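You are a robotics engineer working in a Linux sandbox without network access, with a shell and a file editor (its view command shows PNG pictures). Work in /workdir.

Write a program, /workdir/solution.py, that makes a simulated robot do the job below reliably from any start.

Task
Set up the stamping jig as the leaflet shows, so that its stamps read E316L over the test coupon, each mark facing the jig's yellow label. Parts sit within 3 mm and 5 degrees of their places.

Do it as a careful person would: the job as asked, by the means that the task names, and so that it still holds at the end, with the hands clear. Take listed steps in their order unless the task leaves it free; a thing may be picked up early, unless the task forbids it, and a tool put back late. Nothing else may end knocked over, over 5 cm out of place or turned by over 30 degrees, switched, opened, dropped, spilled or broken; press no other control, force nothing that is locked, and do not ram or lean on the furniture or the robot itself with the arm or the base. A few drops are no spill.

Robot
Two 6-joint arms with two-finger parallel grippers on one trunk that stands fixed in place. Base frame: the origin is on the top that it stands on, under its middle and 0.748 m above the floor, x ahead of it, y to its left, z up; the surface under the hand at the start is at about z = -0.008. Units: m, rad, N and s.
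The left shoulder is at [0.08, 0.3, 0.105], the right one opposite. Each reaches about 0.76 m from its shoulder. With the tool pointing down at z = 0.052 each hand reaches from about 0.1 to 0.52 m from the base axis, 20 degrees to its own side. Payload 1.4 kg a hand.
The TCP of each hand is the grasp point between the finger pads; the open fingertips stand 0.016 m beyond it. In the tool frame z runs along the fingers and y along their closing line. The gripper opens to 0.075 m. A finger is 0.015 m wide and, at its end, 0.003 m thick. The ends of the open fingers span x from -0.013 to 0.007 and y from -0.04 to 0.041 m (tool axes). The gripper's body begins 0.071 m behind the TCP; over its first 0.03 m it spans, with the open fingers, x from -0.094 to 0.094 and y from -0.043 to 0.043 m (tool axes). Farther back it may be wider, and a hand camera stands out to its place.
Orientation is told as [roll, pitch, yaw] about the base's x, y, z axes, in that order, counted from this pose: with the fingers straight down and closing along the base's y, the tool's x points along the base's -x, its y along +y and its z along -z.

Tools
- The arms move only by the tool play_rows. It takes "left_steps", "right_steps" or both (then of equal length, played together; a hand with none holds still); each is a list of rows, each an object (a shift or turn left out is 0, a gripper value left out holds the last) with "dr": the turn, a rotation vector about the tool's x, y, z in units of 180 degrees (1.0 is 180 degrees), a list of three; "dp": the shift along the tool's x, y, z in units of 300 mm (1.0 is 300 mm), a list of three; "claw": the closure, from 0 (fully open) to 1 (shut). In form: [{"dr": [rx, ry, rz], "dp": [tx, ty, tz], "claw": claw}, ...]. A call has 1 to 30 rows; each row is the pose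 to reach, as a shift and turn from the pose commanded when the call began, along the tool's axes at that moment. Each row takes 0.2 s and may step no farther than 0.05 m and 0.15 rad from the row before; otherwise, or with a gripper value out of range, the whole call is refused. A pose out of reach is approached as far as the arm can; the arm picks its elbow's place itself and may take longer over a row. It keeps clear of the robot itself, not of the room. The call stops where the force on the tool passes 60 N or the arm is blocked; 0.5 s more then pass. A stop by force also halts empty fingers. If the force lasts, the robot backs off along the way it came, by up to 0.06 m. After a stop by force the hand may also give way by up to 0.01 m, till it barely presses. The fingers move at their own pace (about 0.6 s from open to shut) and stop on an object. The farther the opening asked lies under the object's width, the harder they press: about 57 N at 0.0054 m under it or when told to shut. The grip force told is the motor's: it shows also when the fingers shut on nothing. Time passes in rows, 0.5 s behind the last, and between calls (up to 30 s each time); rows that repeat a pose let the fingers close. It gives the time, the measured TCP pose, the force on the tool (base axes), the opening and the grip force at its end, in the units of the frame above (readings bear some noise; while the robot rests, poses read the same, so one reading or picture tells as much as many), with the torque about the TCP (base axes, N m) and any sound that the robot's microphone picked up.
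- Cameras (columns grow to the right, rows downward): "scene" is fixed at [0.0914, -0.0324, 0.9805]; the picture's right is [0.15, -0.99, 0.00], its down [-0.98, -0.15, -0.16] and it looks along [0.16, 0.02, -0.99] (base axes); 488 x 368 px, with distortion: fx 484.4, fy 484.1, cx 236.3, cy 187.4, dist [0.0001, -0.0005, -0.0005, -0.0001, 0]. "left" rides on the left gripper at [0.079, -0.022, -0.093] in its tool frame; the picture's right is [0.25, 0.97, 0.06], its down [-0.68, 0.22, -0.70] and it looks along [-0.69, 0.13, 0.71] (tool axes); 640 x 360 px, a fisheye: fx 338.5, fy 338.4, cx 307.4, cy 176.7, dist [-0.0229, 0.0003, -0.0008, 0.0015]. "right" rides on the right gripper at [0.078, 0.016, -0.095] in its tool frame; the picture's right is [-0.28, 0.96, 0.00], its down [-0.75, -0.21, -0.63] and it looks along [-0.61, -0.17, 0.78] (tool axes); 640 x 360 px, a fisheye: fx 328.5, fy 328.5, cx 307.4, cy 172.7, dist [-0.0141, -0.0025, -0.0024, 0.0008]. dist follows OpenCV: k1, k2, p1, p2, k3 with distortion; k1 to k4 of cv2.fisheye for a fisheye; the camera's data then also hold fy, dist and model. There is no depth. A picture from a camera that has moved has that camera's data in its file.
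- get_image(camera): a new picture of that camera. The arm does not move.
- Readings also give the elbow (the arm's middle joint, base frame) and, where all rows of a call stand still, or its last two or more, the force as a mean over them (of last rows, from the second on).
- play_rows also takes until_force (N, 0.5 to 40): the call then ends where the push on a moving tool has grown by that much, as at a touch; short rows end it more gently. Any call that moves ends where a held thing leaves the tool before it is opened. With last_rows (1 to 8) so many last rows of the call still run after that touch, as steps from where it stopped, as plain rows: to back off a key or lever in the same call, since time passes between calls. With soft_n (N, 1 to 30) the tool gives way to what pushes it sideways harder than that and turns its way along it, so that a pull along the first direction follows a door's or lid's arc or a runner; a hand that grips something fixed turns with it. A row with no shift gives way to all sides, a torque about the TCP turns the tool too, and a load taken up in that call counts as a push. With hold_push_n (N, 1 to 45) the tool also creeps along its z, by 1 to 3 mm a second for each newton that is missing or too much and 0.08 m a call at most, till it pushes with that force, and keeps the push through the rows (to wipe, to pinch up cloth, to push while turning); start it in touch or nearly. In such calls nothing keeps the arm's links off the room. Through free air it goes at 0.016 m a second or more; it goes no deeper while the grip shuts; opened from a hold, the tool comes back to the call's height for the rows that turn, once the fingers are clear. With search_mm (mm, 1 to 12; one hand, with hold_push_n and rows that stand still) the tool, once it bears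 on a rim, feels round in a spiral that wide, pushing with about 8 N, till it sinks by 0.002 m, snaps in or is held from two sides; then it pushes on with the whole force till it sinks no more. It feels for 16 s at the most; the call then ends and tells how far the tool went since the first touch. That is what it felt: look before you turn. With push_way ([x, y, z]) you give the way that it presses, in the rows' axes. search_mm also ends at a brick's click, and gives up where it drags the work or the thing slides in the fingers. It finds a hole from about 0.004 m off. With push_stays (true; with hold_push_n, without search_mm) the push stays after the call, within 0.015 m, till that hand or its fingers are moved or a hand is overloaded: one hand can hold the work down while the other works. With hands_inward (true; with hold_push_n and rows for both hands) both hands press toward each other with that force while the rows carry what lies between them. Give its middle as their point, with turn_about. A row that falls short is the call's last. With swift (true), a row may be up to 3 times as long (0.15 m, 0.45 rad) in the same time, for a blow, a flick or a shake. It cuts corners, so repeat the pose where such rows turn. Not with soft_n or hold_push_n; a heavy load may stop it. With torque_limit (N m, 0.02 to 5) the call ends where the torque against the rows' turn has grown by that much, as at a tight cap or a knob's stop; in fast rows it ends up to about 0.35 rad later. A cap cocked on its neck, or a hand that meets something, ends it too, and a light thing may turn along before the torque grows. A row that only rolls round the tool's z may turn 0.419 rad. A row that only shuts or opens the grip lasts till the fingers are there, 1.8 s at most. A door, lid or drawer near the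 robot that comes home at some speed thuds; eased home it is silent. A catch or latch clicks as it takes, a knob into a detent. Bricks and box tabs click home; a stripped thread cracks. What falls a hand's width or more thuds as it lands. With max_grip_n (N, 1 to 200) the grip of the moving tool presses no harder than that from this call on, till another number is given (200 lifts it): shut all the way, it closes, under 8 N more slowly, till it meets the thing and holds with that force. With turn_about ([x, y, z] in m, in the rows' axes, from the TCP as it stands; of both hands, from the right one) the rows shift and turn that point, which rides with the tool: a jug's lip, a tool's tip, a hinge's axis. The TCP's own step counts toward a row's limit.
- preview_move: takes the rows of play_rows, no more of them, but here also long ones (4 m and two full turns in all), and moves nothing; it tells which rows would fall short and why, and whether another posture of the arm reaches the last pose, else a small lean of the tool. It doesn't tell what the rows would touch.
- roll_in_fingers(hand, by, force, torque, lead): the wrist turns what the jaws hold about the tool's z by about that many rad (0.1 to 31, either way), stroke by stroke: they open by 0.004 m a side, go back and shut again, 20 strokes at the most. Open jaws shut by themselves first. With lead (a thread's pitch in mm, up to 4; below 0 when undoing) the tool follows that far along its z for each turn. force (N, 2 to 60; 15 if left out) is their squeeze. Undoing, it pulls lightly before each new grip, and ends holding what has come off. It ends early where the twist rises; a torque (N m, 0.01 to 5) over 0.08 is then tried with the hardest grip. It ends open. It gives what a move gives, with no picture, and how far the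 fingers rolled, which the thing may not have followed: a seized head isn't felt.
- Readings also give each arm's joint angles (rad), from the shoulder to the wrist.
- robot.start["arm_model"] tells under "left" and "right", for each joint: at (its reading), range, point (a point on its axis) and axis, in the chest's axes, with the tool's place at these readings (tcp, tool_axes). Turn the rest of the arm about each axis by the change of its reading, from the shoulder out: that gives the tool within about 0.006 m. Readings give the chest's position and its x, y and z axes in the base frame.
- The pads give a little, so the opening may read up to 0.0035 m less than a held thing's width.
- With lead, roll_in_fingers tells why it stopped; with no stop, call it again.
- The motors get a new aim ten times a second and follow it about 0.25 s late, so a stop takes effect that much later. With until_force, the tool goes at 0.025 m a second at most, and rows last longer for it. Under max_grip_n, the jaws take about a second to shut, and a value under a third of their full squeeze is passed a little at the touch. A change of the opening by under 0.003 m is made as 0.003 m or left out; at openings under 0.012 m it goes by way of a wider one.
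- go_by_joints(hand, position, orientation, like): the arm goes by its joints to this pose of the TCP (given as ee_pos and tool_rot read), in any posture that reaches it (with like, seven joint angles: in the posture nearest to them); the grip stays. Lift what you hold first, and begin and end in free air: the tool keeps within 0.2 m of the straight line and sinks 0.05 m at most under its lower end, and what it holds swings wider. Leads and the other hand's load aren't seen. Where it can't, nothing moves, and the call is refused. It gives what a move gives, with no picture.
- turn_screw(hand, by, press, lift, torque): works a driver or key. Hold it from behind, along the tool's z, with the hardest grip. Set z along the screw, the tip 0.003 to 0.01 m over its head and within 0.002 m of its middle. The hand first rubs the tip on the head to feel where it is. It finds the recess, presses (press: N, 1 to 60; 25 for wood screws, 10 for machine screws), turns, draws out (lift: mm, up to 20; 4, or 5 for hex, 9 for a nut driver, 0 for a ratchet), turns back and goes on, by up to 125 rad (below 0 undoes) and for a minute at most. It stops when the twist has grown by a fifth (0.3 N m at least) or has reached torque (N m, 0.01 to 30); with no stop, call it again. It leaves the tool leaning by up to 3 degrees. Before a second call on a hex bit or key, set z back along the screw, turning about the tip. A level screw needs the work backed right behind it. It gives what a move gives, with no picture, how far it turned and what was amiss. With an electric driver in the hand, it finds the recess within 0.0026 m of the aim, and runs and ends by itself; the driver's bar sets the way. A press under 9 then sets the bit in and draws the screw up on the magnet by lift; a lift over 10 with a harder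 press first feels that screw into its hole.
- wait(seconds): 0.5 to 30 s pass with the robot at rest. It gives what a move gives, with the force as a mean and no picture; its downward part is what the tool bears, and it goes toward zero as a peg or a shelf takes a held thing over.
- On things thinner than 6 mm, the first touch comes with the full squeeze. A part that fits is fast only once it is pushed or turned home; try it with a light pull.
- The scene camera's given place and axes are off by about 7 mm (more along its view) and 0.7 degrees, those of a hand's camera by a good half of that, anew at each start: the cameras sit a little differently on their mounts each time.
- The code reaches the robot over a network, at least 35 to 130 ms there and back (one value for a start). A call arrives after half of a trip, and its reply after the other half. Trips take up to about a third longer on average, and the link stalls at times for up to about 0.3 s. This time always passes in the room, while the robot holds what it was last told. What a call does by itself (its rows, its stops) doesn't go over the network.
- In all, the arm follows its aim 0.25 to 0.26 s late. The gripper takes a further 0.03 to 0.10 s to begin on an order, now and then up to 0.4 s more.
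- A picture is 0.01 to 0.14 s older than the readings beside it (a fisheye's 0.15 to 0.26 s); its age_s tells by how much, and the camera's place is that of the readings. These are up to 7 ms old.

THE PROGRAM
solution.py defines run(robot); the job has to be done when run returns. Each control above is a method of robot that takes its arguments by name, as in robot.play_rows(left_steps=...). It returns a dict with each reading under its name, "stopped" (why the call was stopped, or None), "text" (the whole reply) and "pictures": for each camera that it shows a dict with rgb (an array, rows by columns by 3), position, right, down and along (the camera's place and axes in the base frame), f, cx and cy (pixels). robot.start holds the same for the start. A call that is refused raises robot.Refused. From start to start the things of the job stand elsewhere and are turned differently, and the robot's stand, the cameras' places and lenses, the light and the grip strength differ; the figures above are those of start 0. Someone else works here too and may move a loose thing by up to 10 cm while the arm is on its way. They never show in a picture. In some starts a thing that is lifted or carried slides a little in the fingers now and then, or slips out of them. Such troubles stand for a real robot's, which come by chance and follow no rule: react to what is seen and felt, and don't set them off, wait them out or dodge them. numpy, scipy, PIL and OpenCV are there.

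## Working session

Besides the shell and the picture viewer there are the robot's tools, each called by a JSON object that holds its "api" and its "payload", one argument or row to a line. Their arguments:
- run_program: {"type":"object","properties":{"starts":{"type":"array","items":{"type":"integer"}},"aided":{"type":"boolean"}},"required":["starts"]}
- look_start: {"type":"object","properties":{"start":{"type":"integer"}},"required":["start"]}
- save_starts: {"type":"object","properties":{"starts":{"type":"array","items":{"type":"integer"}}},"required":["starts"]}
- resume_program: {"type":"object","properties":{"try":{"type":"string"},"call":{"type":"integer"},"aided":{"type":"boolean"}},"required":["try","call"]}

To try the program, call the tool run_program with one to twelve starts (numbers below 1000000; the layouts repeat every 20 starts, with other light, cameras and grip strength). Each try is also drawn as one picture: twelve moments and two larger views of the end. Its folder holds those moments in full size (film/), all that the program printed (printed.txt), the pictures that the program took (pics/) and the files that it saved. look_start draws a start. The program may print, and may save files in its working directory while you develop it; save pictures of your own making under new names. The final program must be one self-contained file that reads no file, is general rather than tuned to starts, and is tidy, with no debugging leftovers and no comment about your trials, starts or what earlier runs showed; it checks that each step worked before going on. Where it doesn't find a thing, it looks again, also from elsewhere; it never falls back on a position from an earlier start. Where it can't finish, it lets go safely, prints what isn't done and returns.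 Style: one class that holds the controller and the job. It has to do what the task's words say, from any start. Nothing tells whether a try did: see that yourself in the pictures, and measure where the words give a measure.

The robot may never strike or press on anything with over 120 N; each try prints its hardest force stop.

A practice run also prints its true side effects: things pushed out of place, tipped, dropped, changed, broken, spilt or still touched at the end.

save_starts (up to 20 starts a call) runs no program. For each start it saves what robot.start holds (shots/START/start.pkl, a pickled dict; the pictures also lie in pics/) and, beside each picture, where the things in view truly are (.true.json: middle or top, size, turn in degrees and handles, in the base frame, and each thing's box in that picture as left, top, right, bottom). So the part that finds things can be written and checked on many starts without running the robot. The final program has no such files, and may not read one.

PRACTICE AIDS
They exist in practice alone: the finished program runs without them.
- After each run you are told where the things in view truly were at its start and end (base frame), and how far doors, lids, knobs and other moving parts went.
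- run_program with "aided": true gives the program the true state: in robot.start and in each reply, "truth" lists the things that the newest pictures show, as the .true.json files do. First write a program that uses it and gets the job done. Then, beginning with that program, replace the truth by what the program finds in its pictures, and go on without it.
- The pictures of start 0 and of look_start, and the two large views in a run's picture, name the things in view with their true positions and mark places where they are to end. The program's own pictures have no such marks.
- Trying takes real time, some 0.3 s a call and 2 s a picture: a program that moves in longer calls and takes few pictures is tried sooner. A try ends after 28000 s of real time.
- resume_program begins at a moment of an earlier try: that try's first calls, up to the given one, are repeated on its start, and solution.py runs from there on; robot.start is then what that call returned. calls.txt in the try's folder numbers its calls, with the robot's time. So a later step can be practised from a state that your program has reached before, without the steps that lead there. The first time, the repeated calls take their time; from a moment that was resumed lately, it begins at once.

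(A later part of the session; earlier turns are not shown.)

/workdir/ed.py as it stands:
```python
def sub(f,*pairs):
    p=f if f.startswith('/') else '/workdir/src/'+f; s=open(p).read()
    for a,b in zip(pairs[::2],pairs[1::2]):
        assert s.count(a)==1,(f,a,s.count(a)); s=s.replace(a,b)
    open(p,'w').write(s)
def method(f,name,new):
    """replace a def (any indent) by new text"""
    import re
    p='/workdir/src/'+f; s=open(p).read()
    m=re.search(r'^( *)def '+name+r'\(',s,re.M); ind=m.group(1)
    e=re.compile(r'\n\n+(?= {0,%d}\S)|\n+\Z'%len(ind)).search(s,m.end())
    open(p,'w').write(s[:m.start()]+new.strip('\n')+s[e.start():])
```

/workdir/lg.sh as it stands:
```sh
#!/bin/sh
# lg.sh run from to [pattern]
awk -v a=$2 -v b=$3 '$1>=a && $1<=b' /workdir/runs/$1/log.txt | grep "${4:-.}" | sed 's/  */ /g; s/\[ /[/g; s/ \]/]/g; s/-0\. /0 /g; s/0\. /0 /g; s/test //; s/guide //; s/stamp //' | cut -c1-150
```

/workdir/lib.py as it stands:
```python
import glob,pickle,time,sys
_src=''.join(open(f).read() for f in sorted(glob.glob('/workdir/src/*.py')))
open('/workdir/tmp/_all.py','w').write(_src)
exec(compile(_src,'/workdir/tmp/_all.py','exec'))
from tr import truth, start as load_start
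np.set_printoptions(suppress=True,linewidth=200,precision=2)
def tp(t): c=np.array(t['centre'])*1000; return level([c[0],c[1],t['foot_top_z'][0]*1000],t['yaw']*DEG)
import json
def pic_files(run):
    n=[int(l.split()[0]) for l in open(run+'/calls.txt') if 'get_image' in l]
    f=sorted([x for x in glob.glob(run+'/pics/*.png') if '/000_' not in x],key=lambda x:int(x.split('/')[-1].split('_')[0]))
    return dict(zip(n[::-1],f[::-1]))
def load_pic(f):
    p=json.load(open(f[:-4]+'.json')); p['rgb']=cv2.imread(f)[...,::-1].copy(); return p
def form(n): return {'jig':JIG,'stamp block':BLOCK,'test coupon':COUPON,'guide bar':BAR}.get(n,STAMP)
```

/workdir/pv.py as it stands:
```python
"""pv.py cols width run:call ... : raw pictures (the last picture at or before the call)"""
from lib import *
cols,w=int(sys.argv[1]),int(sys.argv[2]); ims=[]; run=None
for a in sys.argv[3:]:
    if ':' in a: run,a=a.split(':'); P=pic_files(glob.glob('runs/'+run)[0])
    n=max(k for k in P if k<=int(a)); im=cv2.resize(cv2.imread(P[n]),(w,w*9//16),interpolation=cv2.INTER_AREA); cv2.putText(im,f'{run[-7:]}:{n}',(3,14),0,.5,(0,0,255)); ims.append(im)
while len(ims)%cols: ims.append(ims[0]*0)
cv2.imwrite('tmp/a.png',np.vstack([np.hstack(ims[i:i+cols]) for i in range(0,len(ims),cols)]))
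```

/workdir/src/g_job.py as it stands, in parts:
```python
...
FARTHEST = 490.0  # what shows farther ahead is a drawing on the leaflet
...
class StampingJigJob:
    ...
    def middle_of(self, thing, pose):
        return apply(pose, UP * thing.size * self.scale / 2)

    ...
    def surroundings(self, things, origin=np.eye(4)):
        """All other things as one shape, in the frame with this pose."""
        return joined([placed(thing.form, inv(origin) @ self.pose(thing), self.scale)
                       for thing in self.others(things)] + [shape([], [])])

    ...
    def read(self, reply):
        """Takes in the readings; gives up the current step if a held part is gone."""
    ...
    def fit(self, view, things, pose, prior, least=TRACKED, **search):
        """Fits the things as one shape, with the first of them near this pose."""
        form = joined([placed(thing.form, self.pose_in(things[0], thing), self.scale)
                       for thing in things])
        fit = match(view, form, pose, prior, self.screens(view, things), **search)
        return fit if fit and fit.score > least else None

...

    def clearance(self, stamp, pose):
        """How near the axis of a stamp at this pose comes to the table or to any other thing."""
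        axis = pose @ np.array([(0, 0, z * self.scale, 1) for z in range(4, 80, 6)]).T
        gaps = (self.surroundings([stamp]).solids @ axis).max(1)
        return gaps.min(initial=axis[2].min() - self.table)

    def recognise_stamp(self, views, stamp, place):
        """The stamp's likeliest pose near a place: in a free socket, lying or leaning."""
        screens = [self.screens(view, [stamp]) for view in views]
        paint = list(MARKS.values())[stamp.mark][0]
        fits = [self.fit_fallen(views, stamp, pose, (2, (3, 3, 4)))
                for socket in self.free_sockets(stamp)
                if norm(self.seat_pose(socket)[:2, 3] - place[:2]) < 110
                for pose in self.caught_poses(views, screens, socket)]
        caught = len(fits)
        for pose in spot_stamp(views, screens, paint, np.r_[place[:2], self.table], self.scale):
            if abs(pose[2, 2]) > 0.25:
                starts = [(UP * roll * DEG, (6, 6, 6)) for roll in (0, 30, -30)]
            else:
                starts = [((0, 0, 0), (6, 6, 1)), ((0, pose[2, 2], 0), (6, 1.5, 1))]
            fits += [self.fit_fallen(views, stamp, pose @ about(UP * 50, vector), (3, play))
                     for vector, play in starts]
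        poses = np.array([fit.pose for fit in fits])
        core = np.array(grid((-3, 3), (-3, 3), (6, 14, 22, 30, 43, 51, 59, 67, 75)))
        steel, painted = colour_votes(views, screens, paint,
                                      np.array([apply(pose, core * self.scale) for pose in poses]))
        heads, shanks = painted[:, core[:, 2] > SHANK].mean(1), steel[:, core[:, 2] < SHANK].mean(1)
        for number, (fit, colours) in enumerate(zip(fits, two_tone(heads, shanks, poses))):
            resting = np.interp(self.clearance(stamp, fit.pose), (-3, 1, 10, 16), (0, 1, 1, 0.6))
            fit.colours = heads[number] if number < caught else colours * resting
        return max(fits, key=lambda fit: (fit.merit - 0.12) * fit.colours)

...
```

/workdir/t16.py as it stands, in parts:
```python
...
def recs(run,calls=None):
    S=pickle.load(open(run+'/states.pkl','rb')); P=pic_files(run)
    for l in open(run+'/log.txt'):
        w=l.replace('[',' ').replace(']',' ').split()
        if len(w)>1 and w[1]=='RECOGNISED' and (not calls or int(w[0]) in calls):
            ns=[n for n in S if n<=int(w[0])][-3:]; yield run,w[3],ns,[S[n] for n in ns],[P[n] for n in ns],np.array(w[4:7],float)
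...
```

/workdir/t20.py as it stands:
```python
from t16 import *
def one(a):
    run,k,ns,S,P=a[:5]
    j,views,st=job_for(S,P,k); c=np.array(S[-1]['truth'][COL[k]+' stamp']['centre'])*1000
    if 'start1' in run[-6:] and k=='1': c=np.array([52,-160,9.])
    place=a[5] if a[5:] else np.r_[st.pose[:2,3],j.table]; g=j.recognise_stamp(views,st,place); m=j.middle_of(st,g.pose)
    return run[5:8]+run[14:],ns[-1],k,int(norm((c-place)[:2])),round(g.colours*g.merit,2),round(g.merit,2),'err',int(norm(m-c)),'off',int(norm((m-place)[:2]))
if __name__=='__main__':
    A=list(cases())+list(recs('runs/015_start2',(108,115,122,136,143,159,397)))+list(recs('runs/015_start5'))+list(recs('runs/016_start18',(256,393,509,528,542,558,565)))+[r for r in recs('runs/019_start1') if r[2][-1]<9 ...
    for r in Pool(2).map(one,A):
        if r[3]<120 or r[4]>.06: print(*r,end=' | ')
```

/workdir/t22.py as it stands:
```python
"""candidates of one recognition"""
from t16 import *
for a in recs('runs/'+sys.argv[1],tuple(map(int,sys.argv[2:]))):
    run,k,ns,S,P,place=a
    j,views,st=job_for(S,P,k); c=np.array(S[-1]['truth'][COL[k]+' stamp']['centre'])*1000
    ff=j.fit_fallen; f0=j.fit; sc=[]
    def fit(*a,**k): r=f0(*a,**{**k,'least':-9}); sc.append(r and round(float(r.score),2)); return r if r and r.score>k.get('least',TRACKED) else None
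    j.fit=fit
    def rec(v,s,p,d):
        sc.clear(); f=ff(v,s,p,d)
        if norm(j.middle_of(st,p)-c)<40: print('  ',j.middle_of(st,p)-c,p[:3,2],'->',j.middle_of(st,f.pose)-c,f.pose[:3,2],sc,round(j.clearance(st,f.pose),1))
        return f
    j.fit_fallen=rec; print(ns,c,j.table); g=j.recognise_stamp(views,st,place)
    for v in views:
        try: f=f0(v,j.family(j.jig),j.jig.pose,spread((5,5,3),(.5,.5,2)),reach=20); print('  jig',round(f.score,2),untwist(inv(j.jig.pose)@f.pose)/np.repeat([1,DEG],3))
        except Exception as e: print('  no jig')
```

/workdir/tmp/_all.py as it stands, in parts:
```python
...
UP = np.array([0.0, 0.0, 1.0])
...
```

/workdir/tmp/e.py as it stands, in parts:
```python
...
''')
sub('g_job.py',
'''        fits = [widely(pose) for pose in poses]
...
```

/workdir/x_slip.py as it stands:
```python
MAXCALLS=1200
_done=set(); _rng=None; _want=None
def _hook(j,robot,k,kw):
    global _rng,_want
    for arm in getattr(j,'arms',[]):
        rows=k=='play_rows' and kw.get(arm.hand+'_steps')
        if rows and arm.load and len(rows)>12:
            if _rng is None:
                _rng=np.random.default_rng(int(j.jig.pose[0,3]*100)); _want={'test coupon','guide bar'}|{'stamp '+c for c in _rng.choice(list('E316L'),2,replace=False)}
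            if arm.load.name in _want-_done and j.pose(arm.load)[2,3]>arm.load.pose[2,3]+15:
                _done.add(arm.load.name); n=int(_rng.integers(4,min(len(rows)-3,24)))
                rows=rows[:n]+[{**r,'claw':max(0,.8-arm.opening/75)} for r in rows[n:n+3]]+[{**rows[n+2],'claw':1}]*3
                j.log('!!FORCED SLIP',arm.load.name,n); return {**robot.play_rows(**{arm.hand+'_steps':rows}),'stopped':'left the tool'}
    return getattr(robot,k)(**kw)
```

```bash
cd /workdir; cp -r src tmp/src_v6; python3 - <<'E'
from ed import *
method('g_job.py','clearance','''    def clearances(self, stamp, pose):
        """How near each half of a stamp's axis comes to the table or to any other thing."""
        axis = pose @ np.array([(0, 0, z * self.scale, 1) for z in np.linspace(4, 76, 14)]).T
        gaps = (self.surroundings([stamp]).solids @ axis).max(1)
        return np.vstack([gaps, axis[2] - self.table]).min(0).reshape(2, -1).min(1)
''')
sub('g_job.py','''            resting = np.interp(self.clearance(stamp, fit.pose), (-3, 1, 10, 16), (0, 1, 1, 0.6))
            fit.colours = heads[number] if number < caught else colours * resting
''','''            resting = np.interp(self.clearances(stamp, fit.pose), (-3, 1, 10, 16), (0, 1, 1, 0.65))
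            shaded = math.sqrt(heads[number])   # upright sides get little light
            fit.colours = shaded if number < caught else colours * resting.prod()
''')
E
sed -i 's/round(j.clearance(st,f.pose),1)/j.clearances(st,f.pose)/' t22.py
python3 - <<'E'
s=open('/workdir/t20.py').read()
s=s.replace("804,814,824,834)))","804,814,824,834)))+[r for n,a in((8,356),(27,405),(32,385),(25,340)) for r in recs(f'runs/022_start{n}') if a<r[2][-1]<a+100]")
open('/workdir/t20.py','w').write(s)
E
./build.sh; time python3 t20.py
```

```text
0120 82 3 60 0.27 0.38 err 7 off 54 | 0120 104 E 45 0.12 0.27 err 8 off 41 | 0120 126 L 94 0.21 0.43 err 8 off 94 | 0120 149 6 88 0.22 0.34 err 5 off 87 | 0120 172 1 39 0.2 0.33 err 8 off 33 | 01212 82 6 72 0.29 0.35 err 3 off 69 | 01212 105 1 42 0.17 0.33 err 4 off 39 | 01212 126 E 72 0.18 0.39 err 4 off 69 | 01212 148 L 97 0.09 0.32 err 9 off 90 | 01212 171 3 102 0.08 0.41 err 4 off 101 | 0122 80 3 61 0.18 0.41 err 4 off 59 | 0122 103 6 48 0.18 0.4 err 5 off 47 | 0122 126 E 68 0.16 0.39 err 6 off 68 | 0122 171 L 95 0.05 0.2 err 121 off 20 | 0125 81 L 91 0.28 0.38 err 10 off 89 | 0125 104 3 140 0.2 0.41 err 7 off 137 | 0125 127 E 116 0.11 0.36 err 9 off 109 | 0125 149 1 109 0.13 0.34 err 9 off 113 | 0125 170 6 111 0.28 0.4 err 10 off 108 | 0152 108 1 9 0.3 0.44 err 5 off 8 | 0152 115 1 63 0.27 0.42 err 4 off 62 | 0152 122 1 82 0.2 0.38 err 2 off 85 | 0152 397 1 467 0.14 0.3 err 400 off 70 | 0155 73 L 51 0.23 0.36 err 12 off 39 | 01618 256 L 8 0.32 0.38 err 4 off 5 | 01618 393 E 85 0.14 0.3 err 10 off 94 | 01618 509 E 74 0.23 0.41 err 10 off 83 | 0191 324 1 96 0.04 0.2 err 182 off 107 | 0191 344 1 215 0.08 0.22 err 223 off 75 | 0191 374 1 187 0.12 0.27 err 222 off 57 | 0191 384 1 221 0.09 0.31 err 195 off 56 | 0191 429 1 284 0.07 0.29 err 219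 off 81 | 0191 492 1 311 0.07 0.19 err 247 off 123 | 0191 540 1 96 0.04 0.2 err 184 off 110 | 0191 550 1 170 0.1 0.27 err 236 off 59 | 0191 562 1 13 0.22 0.35 err 4 off 17 | 0191 772 3 74 0.17 0.46 err 11 off 79 | 0191 781 3 5 0.26 0.51 err 6 off 1 | 0191 846 6 4 0.35 0.51 err 3 off 4 | 0191 905 3 33 0.24 0.44 err 6 off 39 | 0191 917 3 32 0.25 0.45 err 6 off 37 | 0197 230 L 4 0.31 0.36 err 4 off 0 | 0197 402 E 3 0.24 0.42 err 2 off 2 | 0197 411 E 111 0.01 0.16 err 187 off 131 | 0215 301 6 55 0.29 0.37 err 7 off 60 | 0215 322 6 128 0.12 0.31 err 11 off 117 | 0215 735 6 38 0.3 0.36 err 9 off 44 | 0215 794 6 74 0.2 0.36 err 10 off 64 | 0215 804 6 10 0.15 0.29 err 12 off 4 | 0215 824 6 27 0.16 0.28 err 14 off 35 | 0215 834 6 19 0.16 0.31 err 12 off 12 | 0228 368 3 10 0.2 0.46 err 12 off 3 | 0228 378 3 68 0.21 0.51 err 11 off 59 | 0228 387 3 11 0.2 0.46 err 12 off 1 | 0228 399 3 72 0.25 0.51 err 14 off 82 | 0228 409 3 13 0.21 0.47 err 13 off 0 | 02227 418 6 2 0.19 0.38 err 3 off 1 | 02227 429 6 73 0.2 0.42 err 4 off 71 | 02227 439 6 2 0.17 0.41 err 4 off 4 | 02227 449 6 89 0.25 0.41 err 5 off 85 | 02227 459 6 4 0.18 0.35 err 3 off 2 | 02232 397 E 4 0.13 0.35 err 7 off 1 | 02232 407 E 59 0.17 0.35 err 7 off 61 | 02232 416 E 2 0.12 0.34 err 7 off 0 | 02232 425 E 92 0.19 0.38 err 8 off 89 | 02232 435 E 3 0.14 0.35 err 8 off 2 | 02225 353 L 12 0.1 0.36 err 13 off 1 | 02225 363 L 146 0.08 0.27 err 191 off 50 | 02225 373 L 191 0.12 0.31 err 180 off 10 | 02225 383 L 85 0.21 0.41 err 13 off 81 | 02225 393 L 13 0.11 0.33 err 14 off 0 | 02225 403 L 75 0.15 0.39 err 13 off 86 | 02225 434 L 221 0.07 0.27 err 312 off 159 | 
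real	5m49.448s
user	10m58.807s
sys	0m4.806s
```

```bash
cd /workdir; python3 - <<'E'
from ed import *
sub('g_job.py','''            shaded = math.sqrt(heads[number])   # upright sides get little light
            fit.colours = shaded if number < caught else colours * resting.prod()
''','''            ahead, _, height = self.middle_of(stamp, fit.pose) - self.table * UP
            if number < caught:
                fit.colours = heads[number] ** 0.4   # upright sides get little light
            else:
                fit.colours = colours * resting.prod() * (ahead + height < FARTHEST)
''')
E
./build.sh x_slip.py; ./lg.sh 022_start27 150 200 | cut -c1-140 | head -40; ./lg.sh 022_start36 505 585 | grep -v "settle\|seat \|see \|other hand" | cut -c1-140
```

```text
 150 !!STOP play_rows left the tool
 150 !!PRINT Trying again: the bar has slipped out of the fingers.
 150 LOCATE bar
 156 recognise bar [0.16, 0.56, 0.56, 0.45, 0.1, 0.15, 0.54, 0.53, 0.44, 0.14, 0.4, 0.46] [246.1 81.4 -3.3 -1.7 1.4 6.6]
 159 recognise bar [0.55, 0.55, 0.54, 0.18, 0.25, 0.44, 0.62, 0.62, 0.48, 0.19, 0.58, 0.57] [246.4 96. 9.2 91.7 14.4 -3.2]
 162 recognise bar [0.24, 0.53, 0.52, 0.15, 0.15, 0.51, 0.26, 0.26, 0.23, 0.16, 0.37, 0.38] [247.5 81.4 -6.2 -2.7 -0.1 6.8]
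 162 plan bar ('right', 8.3, 'pins', 0, 'tilt', -5, 'k', 0) 0.1
 165 PICK bar
 169 see bar 0.49 0.52 [-2.4 1.1 2.2 -0.4 1.1 0.2]
 172 see bar 0.37 0.39 [-1.1 -2.2 -2.4 -0.3 -0.9 0.1]
 174 settle None 2 [-0.5 3.3 -6.1 -0.2 0.8 -0.] -> [0.3 1.1 0.7 0.1 0.5 -0.] droop [-1. -2. -3. 1. -3. 1.] [4. 9. 7. 5. 7. 6.]
 176 see bar 0.39 [0.2 0.5 -1.3 0.1 0.1 -0.2]
 181 !!PRINT Trying again: something is in the way of the right hand.
 181 plan bar ('left', 9.0, 'pins', 0, 'tilt', 10, 'k', 0) 0.0
 185 PICK bar
 189 see bar 0.42 0.55 [2.8 2.1 2.3 7.7 0.1 0.2]
 193 see bar 0.5 0.51 [-3.7 1.9 -3. 1.4 -1.3 -0.4]
 195 settle None 2 [-1.7 -1.8 -11.8 2.2 1.1 0.] -> [-0.3 -0.2 -2.7 0 0.2 0.] droop [-1. 3. -1. 0 1. 0.] [4. 8. 7. 5. 7. 6.]
 197 see bar 0.49 [1.5 1.7 -1.3 2.5 -0.4 -0.1]
 517 load [0.19, 0.38] [3.2 -0.4 -3.9 0.3 -1.1 -0.1] foot [1.9 -0.7 -4.] open 12.0
 517 plan L ('left', 1.3, 'hole 4', 2, 'tilt', 7, 'k', 2) 0.0
 518 PUT L hole 4
 522 load [0.33, 0.35] [-0.1 0 0.1 0.1 -0.1 -0.1] foot [-0.2 -0.1 0.1] open 12.0
 524 load [0.37, 0.4] [-0.1 0 0.1 -0.1 -0.1 -0.1] foot [-0.2 0.1 0.1] open 12.0
 528 load [0.38, 0.44] [0.6 -0.1 0.6 0.2 2.5 0.] foot [3.4 -0.4 0.7] open 12.0
 535 load [0.4, 0.41] [0.1 0 -0.1 0.1 -0.1 -0.2] foot [0.1 -0.2 -0.1] open 12.0
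 556 load [0.35, 0.35] [0 0.1 0 -0.2 0 -0.1] foot [0 0.3 0.] open 12.0
 574 load [0.39, 0.42] [0 0.1 0 -0.1 0 -0.1] foot [-0.1 0.1 0.] open 12.0
 575 LOWER in L [-2. 0 24. 0 -0.2 0.9] -> [-3.7 0.3 4.2 0.4 0.2 1.] F 5.2
 576 load [0.34, 0.35] [0.2 -0.1 -0.1 0.2 0 -0.1] foot [0.2 -0.3 -0.1] open 12.0
 579 CHECK_SEAT L
 580 INSPECT
```

```bash
cd /workdir; python3 pv.py 3 520 022_start27:156 159 162 176 197 022_start36:556; ./lg.sh 022_start27 200 262 | grep -v "settle\|other hand" | cut -c1-140 | head -40; ./lg.sh 022_start36 524 575 | grep "settle\|see " | cut -c1-140
```

```text
 202 !!PRINT Trying again: something is in the way of the left hand.
 202 plan bar ('right', 10.2, 'pins', 0, 'tilt', -10, 'k', 0) 0.0
 205 PICK bar
 210 see bar 0.41 0.55 [-1.6 -0.8 8.1 -5.7 3.6 0.3]
 214 see bar 0.43 0.44 [0.6 -2.3 -2.5 -0.9 -1.1 0.1]
 217 see bar 0.44 [0.2 -1.3 -2.6 -0.5 -0.2 -0.2]
 222 !!PRINT Trying again: something is in the way of the right hand.
 222 plan bar ('right', 9.7, 'pins', 0, 'tilt', 0, 'k', 0) 0.0
 223 PICK bar
 228 see bar 0.49 0.55 [-0.6 2.7 6.2 -0.9 1.5 -0.]
 232 see bar 0.41 0.42 [-1.3 -2.4 -4. -0.8 -0.9 0.4]
 236 see bar 0.37 [2.4 -0.2 -3. 0 -0.7 -0.4]
 241 !!PRINT Trying again: something is in the way of the right hand.
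 241 plan bar ('left', 11.2, 'pins', 0, 'tilt', 5, 'k', 0) 0.0
 245 PICK bar
 250 see bar 0.45 0.55 [3.1 2. 1.2 6. -0.5 0.3]
 253 see bar 0.52 0.53 [-2.5 2.1 -2.6 1.5 -1.4 -0.4]
 257 see bar 0.49 [1. 1.5 -1. 2.3 -0.5 -0.1]
 524 see jig 0.38 0.38 [2.5 2.2 2.9 -0.1 0 -0.]
 527 settle None 2 [0.2 -1.5 -1.1 -0.6 0.1 -0.4] -> [0.3 -0.5 0.5 0.1 0.1 0.3] droop [-1. -3. -4. -3. 1. 1.] [4. 12. 8. 7. 5. 7.]
 528 see jig 0.35 [0.1 -1.2 -0.8 -0.1 0 -0.]
 534 settle None 6 [-3.2 0.2 0.9 -0.1 2.7 0.3] -> [0.1 0.5 0.9 0.6 1.1 0.8] droop [-3. 0 -3. -2. 2. -2.] [5. 13. 8. 7. 5. 7.]
 535 see jig 0.39 [1.1 0.2 -0.6 0.1 -0.2 -0.1]
 555 settle None 20 [-1. 0.4 1.5 0.3 1.2 1.] -> [-1.8 -0.3 -0.3 -0.5 0.3 0.7] droop [0 -1. -2. 7. -10 0.] [5. 13. 8. 10 11. 7.]
 556 see jig 0.33 [1. 0.7 -0.2 0.1 -0.2 0.]
 573 settle None 17 [-2.5 -0.7 -0.3 -0.5 0.6 0.7] -> [-0.8 0.5 0.1 0.1 -0.2 0.6] droop [1. 0 -1. 14. -18. 1.] [5. 13. 8. 10 14. 7.]
 574 see jig 0.32 [1.3 1. 0.2 0.2 0 -0.2]
```

View /workdir/tmp/a.png

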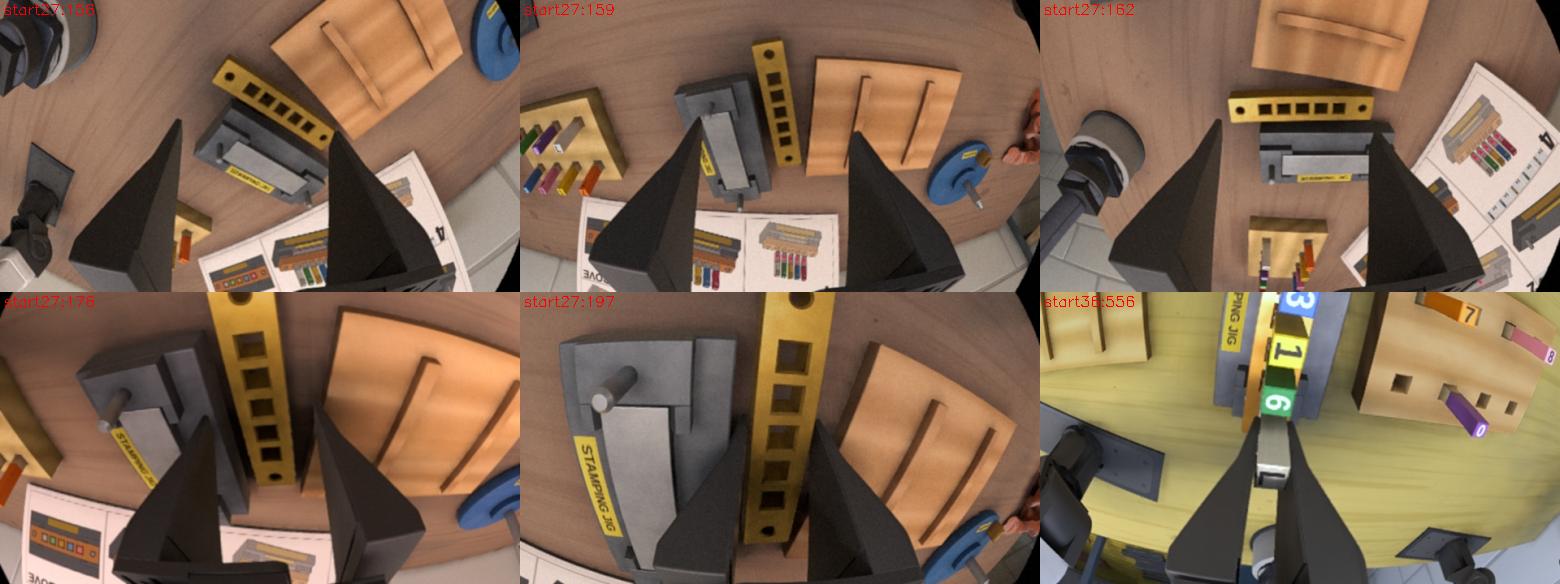

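{"api": "run_program", "payload": {
  "starts": [8,25,32,21,22,23,30,34],
  "aided": true
}}

```text
start 8: the program crashed; ended at 2585 s after 1200 calls; force stops 0; side effects: the hand isn't clear of st guide; st guide was dropped, not set down; picture: runs/023_start8/film.png
truly, at the start (base frame, m): stamping jig base middle [0.342, -0.034, 0.021], turned 177.0 degrees; test coupon middle [0.302, 0.157, 0.016], turned 82.0 degrees; guide bar middle [0.389, 0.155, 0.021], turned -103.0 degrees; green stamp middle [0.24, -0.233, 0.031], turned 75.0 degrees; white stamp middle [0.229, -0.273, 0.031], turned 75.0 degrees; blue stamp middle [0.262, -0.152, 0.031], turned 75.0 degrees; yellow stamp middle [0.313, -0.209, 0.031], turned 75.0 degrees; red stamp middle [0.292, -0.29, 0.031], turned 75.0 degrees; pink stamp middle [0.302, -0.249, 0.031], turned -105.0 degrees; turntable base middle [0.505, 0.314, 0.036], turned -98.0 degrees; orange stamp middle [0.324, -0.169, 0.031], turned -105.0 degrees; stamp block middle [0.277, -0.221, 0.005], turned -105.0 degrees; guide board middle [0.34, 0.152, 0.001], turned -98.0 degrees; purple stamp middle [0.251, -0.193, 0.031], turned -105.0 degrees; leaflet middle [0.567, -0.15, 0.123], turned -105.0 degrees; blanket middle [0.445, 0.556, 0.012], its own corners [[0.364, 0.568, -0.006], [0.455, 0.488, -0.008], [0.514, 0.449, -0.008], [0.514, 0.634, -0.008]], 18% lying open
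truly, at the end (base frame, m): stamping jig base middle [0.342, -0.036, 0.021], turned 177.0 degrees; test coupon middle [0.342, -0.035, 0.021], turned 177.0 degrees; guide bar middle [0.308, 0.059, 0.0], turned -8.0 degrees; blue stamp middle [0.262, -0.152, 0.031], turned 75.0 degrees; yellow stamp middle [0.313, -0.209, 0.031], turned 75.0 degrees; guide board middle [0.346, 0.163, 0.001], turned -98.0 degrees; orange stamp middle [0.324, -0.169, 0.031], turned -105.0 degrees; stamp block middle [0.277, -0.221, 0.005], turned -105.0 degrees; blanket middle [0.445, 0.556, 0.012], its own corners [[0.364, 0.568, -0.006], [0.455, 0.488, -0.008], [0.514, 0.449, -0.008], [0.514, 0.634, -0.008]], 18% lying open; pink stamp middle [0.302, -0.249, 0.031], turned -105.0 degrees; turntable base middle [0.505, 0.314, 0.036], turned -98.0 degrees; leaflet middle [0.567, -0.15, 0.123], turned -105.0 degrees
call cap

start 25: the program ran to its end; ended at 930 s after 416 calls; force stops 0; side effects: st coupon was dropped, not set down; picture: runs/023_start25/film.png
truly, at the start (base frame, m): stamping jig base middle [0.203, 0.07, 0.034], turned 9.0 degrees; test coupon middle [0.19, 0.282, 0.025], turned 106.0 degrees; guide bar middle [0.271, 0.279, 0.03], turned -92.0 degrees; green stamp middle [0.263, -0.09, 0.046], turned 99.0 degrees; white stamp middle [0.36, -0.22, 0.046], turned 99.0 degrees; blue stamp middle [0.344, -0.125, 0.046], turned 99.0 degrees; yellow stamp middle [0.278, -0.185, 0.046], turned 99.0 degrees; red stamp middle [0.286, -0.232, 0.046], turned 99.0 degrees; pink stamp middle [0.352, -0.173, 0.046], turned -81.0 degrees; stamp block middle [0.311, -0.155, 0.016], turned -81.0 degrees; turntable base middle [0.381, 0.457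, 0.045], turned -100.0 degrees; guide board middle [0.231, 0.281, 0.009], turned -92.0 degrees; purple stamp middle [0.271, -0.138, 0.046], turned -81.0 degrees; orange stamp middle [0.336, -0.078, 0.046], turned -81.0 degrees; leaflet middle [0.557, 0.089, 0.132], turned -85.0 degrees; blanket middle [0.2, 0.663, 0.021], its own corners [[0.119, 0.646, 0.003], [0.233, 0.602, 0.0], [0.301, 0.587, 0.001], [0.238, 0.76, 0.0]], 18% lying open
truly, at the end (base frame, m): stamping jig base middle [0.203, 0.07, 0.034], turned 9.0 degrees; test coupon middle [0.147, 0.275, 0.017], turned 114.0 degrees; guide bar middle [0.271, 0.279, 0.03], turned -92.0 degrees; green stamp middle [0.263, -0.09, 0.046], turned 99.0 degrees; white stamp middle [0.36, -0.22, 0.046], turned 99.0 degrees; blue stamp middle [0.344, -0.125, 0.046], turned 99.0 degrees; yellow stamp middle [0.278, -0.185, 0.046], turned 99.0 degrees; red stamp middle [0.286, -0.232, 0.046], turned 99.0 degrees; guide board middle [0.231, 0.281, 0.009], turned -92.0 degrees; turntable base middle [0.381, 0.457, 0.045], turned -100.0 degrees; pink stamp middle [0.352, -0.173, 0.046], turned -81.0 degrees; purple stamp middle [0.271, -0.138, 0.046], turned -81.0 degrees; stamp block middle [0.311, -0.155, 0.016], turned -81.0 degrees; blanket middle [0.2, 0.663, 0.021], its own corners [[0.119, 0.646, 0.003], [0.233, 0.602, 0.0], [0.301, 0.587, 0.001], [0.238, 0.76, 0.0]], 18% lying open; orange stamp middle [0.336, -0.078, 0.046], turned -81.0 degrees

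start 32: the program ran to its end; ended at 1165 s after 569 calls; force stops 0; side effects: st red was dropped, not set down; st guide was dropped, not set down; picture: runs/023_start32/film.png
truly, at the start (base frame, m): stamping jig base middle [0.315, 0.067, 0.026], turned -70.0 degrees; test coupon middle [0.228, 0.271, 0.019], turned 99.0 degrees; guide bar middle [0.313, 0.266, 0.024], turned 75.0 degrees; green stamp middle [0.409, -0.183, 0.038], turned 111.0 degrees; white stamp middle [0.326, -0.166, 0.038], turned 111.0 degrees; blue stamp middle [0.294, -0.08, 0.038], turned 111.0 degrees; yellow stamp middle [0.376, -0.098, 0.038], turned 111.0 degrees; red stamp middle [0.342, -0.209, 0.038], turned 111.0 degrees; pink stamp middle [0.393, -0.14, 0.038], turned -69.0 degrees; guide board middle [0.269, 0.278, 0.003], turned -81.0 degrees; stamp block middle [0.351, -0.132, 0.008], turned -69.0 degrees; purple stamp middle [0.31, -0.123, 0.038], turned -69.0 degrees; leaflet middle [0.579, 0.149, 0.126], turned -76.0 degrees; orange stamp middle [0.36, -0.055, 0.038], turned -69.0 degrees; turntable base middle [0.443, 0.538, 0.04], turned -113.0 degrees; blanket middle [0.21, 0.658, 0.015], its own corners [[0.131, 0.637, -0.004], [0.246, 0.598, -0.006], [0.315, 0.586, -0.006], [0.244, 0.756, -0.006]], 18% lying open
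truly, at the end (base frame, m): stamping jig base middle [0.315, 0.066, 0.026], turned -69.0 degrees; test coupon middle [0.315, 0.066, 0.027], turned 111.0 degrees; guide bar middle [0.315, 0.066, 0.043], turned -69.0 degrees; green stamp middle [0.322, 0.047, 0.072], turned -69.0 degrees; white stamp middle [0.33, 0.028, 0.072], turned -69.0 degrees; blue stamp middle [0.308, 0.085, 0.072], turned -69.0 degrees; yellow stamp middle [0.315, 0.066, 0.072], turned -69.0 degrees; red stamp middle [0.3, 0.104, 0.072], turned -68.0 degrees; guide board middle [0.269, 0.278, 0.003], turned -81.0 degrees; turntable base middle [0.443, 0.538, 0.04], turned -113.0 degrees; blanket middle [0.21, 0.658, 0.015], its own corners [[0.131, 0.637, -0.004], [0.246, 0.598, -0.006], [0.315, 0.586, -0.006], [0.244, 0.756, -0.006]], 18% lying open; purple stamp middle [0.31, -0.123, 0.038], turned -69.0 degrees; stamp block middle [0.351, -0.132, 0.008], turned -69.0 degrees; pink stamp middle [0.393, -0.14, 0.038], turned -69.0 degrees; orange stamp middle [0.36, -0.055, 0.038], turned -69.0 degrees; leaflet middle [0.579, 0.149, 0.126], turned -76.0 degrees

start 21: the program ran to its end; ended at 1279 s after 631 calls; force stops 0; side effects: none; picture: runs/023_start21/film.png
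truly, at the start (base frame, m): stamping jig base middle [0.21, 0.011, 0.033], turned -20.0 degrees; test coupon middle [0.226, 0.181, 0.024], turned 87.0 degrees; guide bar middle [0.28, 0.193, 0.029], turned -82.0 degrees; green stamp middle [0.216, -0.236, 0.045], turned 82.0 degrees; white stamp middle [0.28, -0.292, 0.045], turned -98.0 degrees; blue stamp middle [0.209, -0.282, 0.045], turned 82.0 degrees; yellow stamp middle [0.294, -0.201, 0.045], turned 82.0 degrees; red stamp middle [0.229, -0.144, 0.045], turned -11.0 degrees; pink stamp middle [0.287, -0.246, 0.045], turned -98.0 degrees; turntable base middle [0.482, 0.388, 0.047], turned -66.0 degrees; leaflet middle [0.503, -0.139, 0.132], turned -82.0 degrees; orange stamp middle [0.3, -0.155, 0.045], turned -98.0 degrees; stamp block middle [0.255, -0.218, 0.015], turned -98.0 degrees; guide board middle [0.266, 0.179, 0.009], turned -93.0 degrees; purple stamp middle [0.222, -0.19, 0.045], turned -98.0 degrees; blanket middle [0.296, 0.581, 0.021], its own corners [[0.213, 0.58, 0.003], [0.316, 0.515, 0.0], [0.38, 0.487, 0.0], [0.352, 0.669, 0.0]], 18% lying open
truly, at the end (base frame, m): stamping jig base middle [0.21, 0.01, 0.033], turned -20.0 degrees; test coupon middle [0.21, 0.01, 0.034], turned 160.0 degrees; guide bar middle [0.209, 0.01, 0.05], turned -20.0 degrees; green stamp middle [0.229, 0.004, 0.08], turned -19.0 degrees; white stamp middle [0.248, -0.003, 0.08], turned -19.0 degrees; blue stamp middle [0.19, 0.017, 0.08], turned -21.0 degrees; yellow stamp middle [0.21, 0.01, 0.08], turned -20.0 degrees; red stamp middle [0.171, 0.024, 0.08], turned -19.0 degrees; pink stamp middle [0.287, -0.247, 0.045], turned -98.0 degrees; stamp block middle [0.255, -0.218, 0.015], turned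 -98.0 degrees; purple stamp middle [0.222, -0.19, 0.045], turned -98.0 degrees; blanket middle [0.296, 0.581, 0.021], its own corners [[0.213, 0.58, 0.003], [0.316, 0.515, 0.0], [0.38, 0.487, 0.0], [0.352, 0.669, 0.0]], 18% lying open; guide board middle [0.272, 0.194, 0.009], turned -97.0 degrees; orange stamp middle [0.3, -0.155, 0.045], turned -98.0 degrees; turntable base middle [0.482, 0.388, 0.047], turned -66.0 degrees; leaflet middle [0.503, -0.139, 0.132], turned -82.0 degrees

start 22: the program ran to its end; ended at 2498 s after 1012 calls; force stops 0; side effects: none; picture: runs/023_start22/film.png
truly, at the start (base frame, m): stamping jig base middle [0.258, 0.056, 0.026], turned 97.0 degrees; test coupon middle [0.28, 0.265, 0.019], turned 90.0 degrees; guide bar middle [0.358, 0.247, 0.024], turned 94.0 degrees; green stamp middle [0.35, -0.128, 0.038], turned 84.0 degrees; white stamp middle [0.286, -0.078, 0.038], turned 84.0 degrees; blue stamp middle [0.342, -0.216, 0.038], turned 84.0 degrees; yellow stamp middle [0.278, -0.165, 0.038], turned 81.0 degrees; red stamp middle [0.273, -0.209, 0.038], turned 178.0 degrees; guide board middle [0.306, 0.264, 0.004], turned -96.0 degrees; pink stamp middle [0.346, -0.172, 0.038], turned -96.0 degrees; stamp block middle [0.314, -0.147, 0.009], turned -96.0 degrees; turntable base middle [0.502, 0.444, 0.038], turned -132.0 degrees; purple stamp middle [0.282, -0.121, 0.038], turned -96.0 degrees; orange stamp middle [0.354, -0.084, 0.038], turned -96.0 degrees; leaflet middle [0.556, 0.012, 0.127], turned -103.0 degrees; blanket middle [0.328, 0.668, 0.016], its own corners [[0.246, 0.664, -0.002], [0.351, 0.603, -0.005], [0.416, 0.576, -0.005], [0.381, 0.758, -0.005]], 18% lying open
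truly, at the end (base frame, m): stamping jig base middle [0.258, 0.056, 0.026], turned 97.0 degrees; test coupon middle [0.258, 0.056, 0.027], turned 97.0 degrees; guide bar middle [0.258, 0.056, 0.042], turned 97.0 degrees; green stamp middle [0.256, 0.075, 0.071], turned 97.0 degrees; white stamp middle [0.253, 0.094, 0.071], turned 97.0 degrees; blue stamp middle [0.261, 0.036, 0.071], turned 98.0 degrees; yellow stamp middle [0.258, 0.056, 0.071], turned 96.0 degrees; red stamp middle [0.263, 0.017, 0.071], turned 97.0 degrees; guide board middle [0.306, 0.264, 0.004], turned -96.0 degrees; pink stamp middle [0.346, -0.172, 0.038], turned -96.0 degrees; stamp block middle [0.314, -0.147, 0.009], turned -96.0 degrees; purple stamp middle [0.282, -0.121, 0.038], turned -96.0 degrees; blanket middle [0.328, 0.668, 0.016], its own corners [[0.246, 0.664, -0.002], [0.351, 0.603, -0.005], [0.416, 0.576, -0.005], [0.381, 0.758, -0.005]], 18% lying open; turntable base middle [0.502, 0.444, 0.038], turned -132.0 degrees; orange stamp middle [0.354, -0.084, 0.038], turned -96.0 degrees

start 23: the program crashed; ended at 2888 s after 1200 calls; force stops 0; side effects: st guide was dropped, not set down; st yellow was dropped, not set down; st white was dropped, not set down; picture: runs/023_start23/film.png
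truly, at the start (base frame, m): stamping jig base middle [0.336, 0.101, 0.031], turned -104.0 degrees; test coupon middle [0.255, 0.346, 0.024], turned 83.0 degrees; guide bar middle [0.317, 0.332, 0.029], turned -81.0 degrees; green stamp middle [0.231, -0.028, 0.043], turned 82.0 degrees; white stamp middle [0.218, -0.121, 0.043], turned -5.0 degrees; blue stamp middle [0.211, -0.167, 0.043], turned 172.0 degrees; yellow stamp middle [0.296, -0.084, 0.043], turned 82.0 degrees; red stamp middle [0.283, -0.177, 0.043], turned 83.0 degrees; guide board middle [0.282, 0.334, 0.008], turned -107.0 degrees; pink stamp middle [0.29, -0.131, 0.043], turned -98.0 degrees; turntable base middle [0.507, 0.461, 0.045], turned -145.0 degrees; stamp block middle [0.257, -0.102, 0.013], turned -98.0 degrees; leaflet middle [0.577, 0.091, 0.13], turned -92.0 degrees; orange stamp middle [0.303, -0.038, 0.043], turned -98.0 degrees; purple stamp middle [0.224, -0.074, 0.043], turned -98.0 degrees; blanket middle [0.388, 0.709, 0.019], its own corners [[0.306, 0.716, 0.0], [0.401, 0.642, -0.002], [0.463, 0.607, -0.002], [0.452, 0.791, -0.002]], 18% lying open
truly, at the end (base frame, m): stamping jig base middle [0.336, 0.101, 0.031], turned -104.0 degrees; test coupon middle [0.336, 0.101, 0.031], turned 76.0 degrees; guide bar middle [0.336, 0.101, 0.048], turned 76.0 degrees; green stamp middle [0.331, 0.081, 0.078], turned -103.0 degrees; white stamp middle [0.227, -0.087, 0.07], turned -11.0 degrees; blue stamp middle [0.341, 0.121, 0.078], turned -103.0 degrees; yellow stamp middle [0.336, 0.101, 0.078], turned -104.0 degrees; red stamp middle [0.346, 0.141, 0.078], turned -104.0 degrees; guide board middle [0.283, 0.341, 0.008], turned -105.0 degrees; pink stamp middle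 [0.29, -0.131, 0.043], turned -98.0 degrees; stamp block middle [0.257, -0.102, 0.013], turned -98.0 degrees; purple stamp middle [0.224, -0.073, 0.043], turned -98.0 degrees; orange stamp middle [0.302, -0.038, 0.043], turned -98.0 degrees; turntable base middle [0.507, 0.461, 0.045], turned -145.0 degrees; blanket middle [0.388, 0.709, 0.019], its own corners [[0.306, 0.716, 0.0], [0.401, 0.642, -0.002], [0.463, 0.607, -0.002], [0.452, 0.791, -0.002]], 18% lying open
call cap

start 30: the program ran to its end; ended at 1354 s after 660 calls; force stops 0; side effects: st guide was dropped, not set down; picture: runs/023_start30/film.png
truly, at the start (base frame, m): stamping jig base middle [0.298, 0.032, 0.034], turned -176.0 degrees; test coupon middle [0.261, 0.196, 0.025], turned 114.0 degrees; guide bar middle [0.316, 0.226, 0.03], turned 113.0 degrees; green stamp middle [0.313, -0.263, 0.046], turned 86.0 degrees; white stamp middle [0.319, -0.168, 0.046], turned 85.0 degrees; blue stamp middle [0.239, -0.258, 0.046], turned 86.0 degrees; yellow stamp middle [0.242, -0.21, 0.046], turned 180.0 degrees; red stamp middle [0.249, -0.115, 0.046], turned 86.0 degrees; pink stamp middle [0.316, -0.215, 0.046], turned -94.0 degrees; turntable base middle [0.487, 0.4, 0.049], turned -134.0 degrees; guide board middle [0.282, 0.202, 0.01], turned -85.0 degrees; stamp block middle [0.281, -0.189, 0.016], turned -94.0 degrees; orange stamp middle [0.323, -0.121, 0.046], turned -94.0 degrees; purple stamp middle [0.246, -0.163, 0.046], turned -94.0 degrees; leaflet middle [0.56, -0.062, 0.132], turned -87.0 degrees; blanket middle [0.265, 0.61, 0.021], its own corners [[0.183, 0.601, 0.003], [0.29, 0.545, 0.001], [0.357, 0.522, 0.001], [0.314, 0.702, 0.001]],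 18% lying open
truly, at the end (base frame, m): stamping jig base middle [0.298, 0.031, 0.034], turned -176.0 degrees; test coupon middle [0.298, 0.031, 0.035], turned -176.0 degrees; guide bar middle [0.311, 0.09, 0.01], turned -176.0 degrees; green stamp middle [0.313, -0.263, 0.046], turned 86.0 degrees; white stamp middle [0.319, -0.168, 0.046], turned 85.0 degrees; blue stamp middle [0.239, -0.258, 0.046], turned 86.0 degrees; yellow stamp middle [0.242, -0.21, 0.046], turned 180.0 degrees; red stamp middle [0.249, -0.115, 0.046], turned 86.0 degrees; pink stamp middle [0.316, -0.215, 0.046], turned -94.0 degrees; guide board middle [0.282, 0.201, 0.01], turned -85.0 degrees; blanket middle [0.265, 0.61, 0.021], its own corners [[0.183, 0.601, 0.003], [0.29, 0.545, 0.001], [0.357, 0.522, 0.001], [0.314, 0.702, 0.001]], 18% lying open; stamp block middle [0.281, -0.189, 0.016], turned -94.0 degrees; purple stamp middle [0.246, -0.163, 0.046], turned -94.0 degrees; turntable base middle [0.487, 0.4, 0.049], turned -134.0 degrees; orange stamp middle [0.323, -0.121, 0.046], turned -94.0 degrees

start 34: the program crashed; ended at 1709 s after 1201 calls; force stops 0; side effects: st coupon was dropped, not set down; picture: runs/023_start34/film.png
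truly, at the start (base frame, m): stamping jig base middle [0.251, -0.038, 0.031], turned 147.0 degrees; test coupon middle [0.248, 0.173, 0.024], turned 88.0 degrees; guide bar middle [0.315, 0.149, 0.029], turned 96.0 degrees; green stamp middle [0.387, -0.282, 0.042], turned 104.0 degrees; white stamp middle [0.367, -0.196, 0.042], turned 10.0 degrees; blue stamp middle [0.321, -0.298, 0.042], turned 103.0 degrees; yellow stamp middle [0.29, -0.169, 0.042], turned 104.0 degrees; red stamp middle [0.31, -0.255, 0.042], turned 104.0 degrees; pink stamp middle [0.377, -0.239, 0.042], turned -76.0 degrees; turntable base middle [0.423, 0.364, 0.046], turned -54.0 degrees; stamp block middle [0.338, -0.225, 0.014], turned -76.0 degrees; purple stamp middle [0.3, -0.212, 0.042], turned -76.0 degrees; orange stamp middle [0.356, -0.153, 0.042], turned -76.0 degrees; guide board middle [0.288, 0.172, 0.009], turned -92.0 degrees; blanket middle [0.271, 0.59, 0.021], its own corners [[0.189, 0.578, 0.002], [0.299, 0.527, 0.0], [0.367, 0.507, 0.0], [0.315, 0.684, 0.0]], 18% lying open; leaflet middle [0.611, 0.017, 0.132], turned -82.0 degrees
truly, at the end (base frame, m): stamping jig base middle [0.251, -0.038, 0.031], turned 147.0 degrees; test coupon middle [0.23, 0.193, 0.032], turned 89.0 degrees; guide bar middle [0.315, 0.149, 0.029], turned 96.0 degrees; green stamp middle [0.387, -0.282, 0.042], turned 104.0 degrees; white stamp middle [0.367, -0.196, 0.042], turned 10.0 degrees; blue stamp middle [0.321, -0.298, 0.042], turned 103.0 degrees; yellow stamp middle [0.29, -0.169, 0.042], turned 104.0 degrees; red stamp middle [0.31, -0.255, 0.042], turned 104.0 degrees; purple stamp middle [0.3, -0.212, 0.042], turned -76.0 degrees; pink stamp middle [0.377, -0.239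, 0.042], turned -76.0 degrees; stamp block middle [0.338, -0.225, 0.014], turned -76.0 degrees; guide board middle [0.288, 0.172, 0.009], turned -92.0 degrees; orange stamp middle [0.356, -0.153, 0.042], turned -76.0 degrees; blanket middle [0.271, 0.59, 0.021], its own corners [[0.189, 0.578, 0.002], [0.299, 0.527, 0.0], [0.367, 0.507, 0.0], [0.315, 0.684, 0.0]], 18% lying open; turntable base middle [0.423, 0.364, 0.046], turned -54.0 degrees
call cap
```

```bash
cd /workdir; cat ev.sh; for s in 8 30; do echo == $s; ./ev.sh 023_start$s 0 1200 110 | head -32; done
```

```text
#!/bin/sh
# ev.sh run [from to]: events only, on few lines
/workdir/lg.sh $1 ${2:-0} ${3:-99999} '!!\|BLOCK\|PICK\|PUT\|HAND_\|LOCATE\|INSPECT\|Error' | grep -v '!!see' | sed 's/!!PRINT Trying again: the/!/; s/LOWER BLOCKED.*/blk/; s/stopped in //; s/; the commanded.*//; s/ has slipped out of the fingers//; s/!!STOP play_rows/STOP/' | cut -c1-110 | tr '\n' '|' | cut -c1-${4:-2600}; echo
== 8
 6 LOCATE jig| 79 LOCATE block| 97 LOCATE bar| 106 LOCATE coupon| 113 PICK coupon| 128 PUT coupon pocket| 129 

== 30
 6 LOCATE jig| 38 LOCATE block| 56 LOCATE bar| 64 LOCATE coupon| 71 PICK coupon| 85 PUT coupon pocket| 86 !!FO
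```

```bash
cd /workdir; for s in 8 30; do echo == $s; ./ev.sh 023_start$s 0 1200 1300; done;  ./lg.sh 023_start8 170 260 'recognise\|plan\|rescue\|see bar' | cut -c1-170 | head -30
```

```text
== 8
 6 LOCATE jig| 79 LOCATE block| 97 LOCATE bar| 106 LOCATE coupon| 113 PICK coupon| 128 PUT coupon pocket| 129 !!FORCED SLIP coupon 21| 130 STOP left the tool| 130 !!SOUND heard: thud| 130 ! coupon.| 130 LOCATE coupon| 140 PICK coupon| 154 PUT coupon pocket| 175 PICK bar| 192 PUT bar pins| 194 !!FORCED SLIP bar 13| 195 STOP left the tool| 195 !!SOUND heard: thud| 195 ! bar.| 195 LOCATE bar| 210 PICK bar| 226 !!PRINT Trying again: something is in the way of the right hand.| 227 PICK bar| 243 !!PRINT Trying again: something is in the way of the right hand.| 244 PICK bar| 261 !!PRINT Trying again: something is in the way of the right hand.| 265 PICK bar| 285 !!PRINT Trying again: something is in the way of the left hand.| 289 PICK bar| 306 !!PRINT Trying again: something is in the way of the right hand.| 307 PICK bar| 324 !!PRINT Trying again: something is in the way of the right hand.| 328 PICK bar| 345 !!PRINT Trying again: something is in the way of the left hand.| 349 PICK bar| 368 !!PRINT Trying again: something is in the way of the right hand.| 372 PICK bar| 391 !!PRINT Trying again: something is in the way of the left hand.| 392 PICK bar| 411 !!PRINT Trying again: something is in the way of the left hand.| 415 PICK bar| 432 !!PRINT Trying again: something is in the way of the 

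== 30
 6 LOCATE jig| 38 LOCATE block| 56 LOCATE bar| 64 LOCATE coupon| 71 PICK coupon| 85 PUT coupon pocket| 86 !!FORCED SLIP coupon 16| 87 STOP left the tool| 87 !!SOUND heard: thud| 87 ! coupon.| 87 LOCATE coupon| 97 PICK coupon| 112 PUT coupon pocket| 129 PICK bar| 148 PUT bar pins| 150 !!FORCED SLIP bar 4| 151 STOP left the tool| 151 !!SOUND heard: thud| 151 ! bar.| 151 LOCATE bar| 160 ! bar lies where no hand can work.| 160 LOCATE bar| 169 PICK bar| 186 !!PRINT Trying again: something is in the way of the right hand.| 186 ! bar lies where no hand can work.| 186 LOCATE bar| 199 ! bar lies where no hand can work.| 199 LOCATE bar| 208 ! bar lies where no hand can work.| 208 LOCATE bar| 218 PICK bar| 234 !!PRINT Trying again: something is in the way of the left hand.| 234 ! bar lies where no hand can work.| 234 LOCATE bar| 242 ! bar lies where no hand can work.| 242 LOCATE bar| 252 PICK bar| 268 !!PRINT Trying again: something is in the way of the left hand.| 268 ! bar lies where no hand can work.| 268 LOCATE bar| 276 ! bar lies where no hand can work.| 276 LOCATE bar| 285 ! bar lies where no hand can work.| 285 LOCATE bar| 292 PICK bar| 308 !!PRINT Trying again: something is in the way of the left hand.| 309 PICK bar| 328 !!PRINT Trying again: something is in the way of the left hand

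 174 plan bar ('left', 9.8, 'pins', 0, 'tilt', -5, 'k', 2) 0.0
 191 plan bar ('left', 5.9, 'pins', 0, 'tilt', -5, 'k', 2) 0.0
 201 recognise bar [0.14, 0.54, 0.53, 0.53, 0.31, 0.12, 0.38, 0.39, 0.33, 0.34, 0.43, 0.39] [313.8 64.2 -9.2 -0.5 2. 173.2]
 204 recognise bar [0.51, 0.52, 0.51, 0.51, 0.07, 0.54, 0.58, 0.58, 0.56, 0.14, 0.57, 0.59] [302.3 53.9 2.6 -15. -111.4 -139.3]
 207 recognise bar [0.25, 0.5, 0.39, 0.29, 0.21, 0.4, 0.27, 0.3, 0.23, 0.4, 0.37, 0.34] [312.9 66.3 -8.5 0.3 2.4 173.]
 207 plan bar ('right', 8.6, 'pins', 0, 'tilt', -5, 'k', 2) 0.1
 226 plan bar ('right', 10.0, 'pins', 0, 'tilt', -5, 'k', 2) 0.1
 243 plan bar ('right', 10.1, 'pins', 2, 'tilt', 0, 'k', 0) 0.0
```

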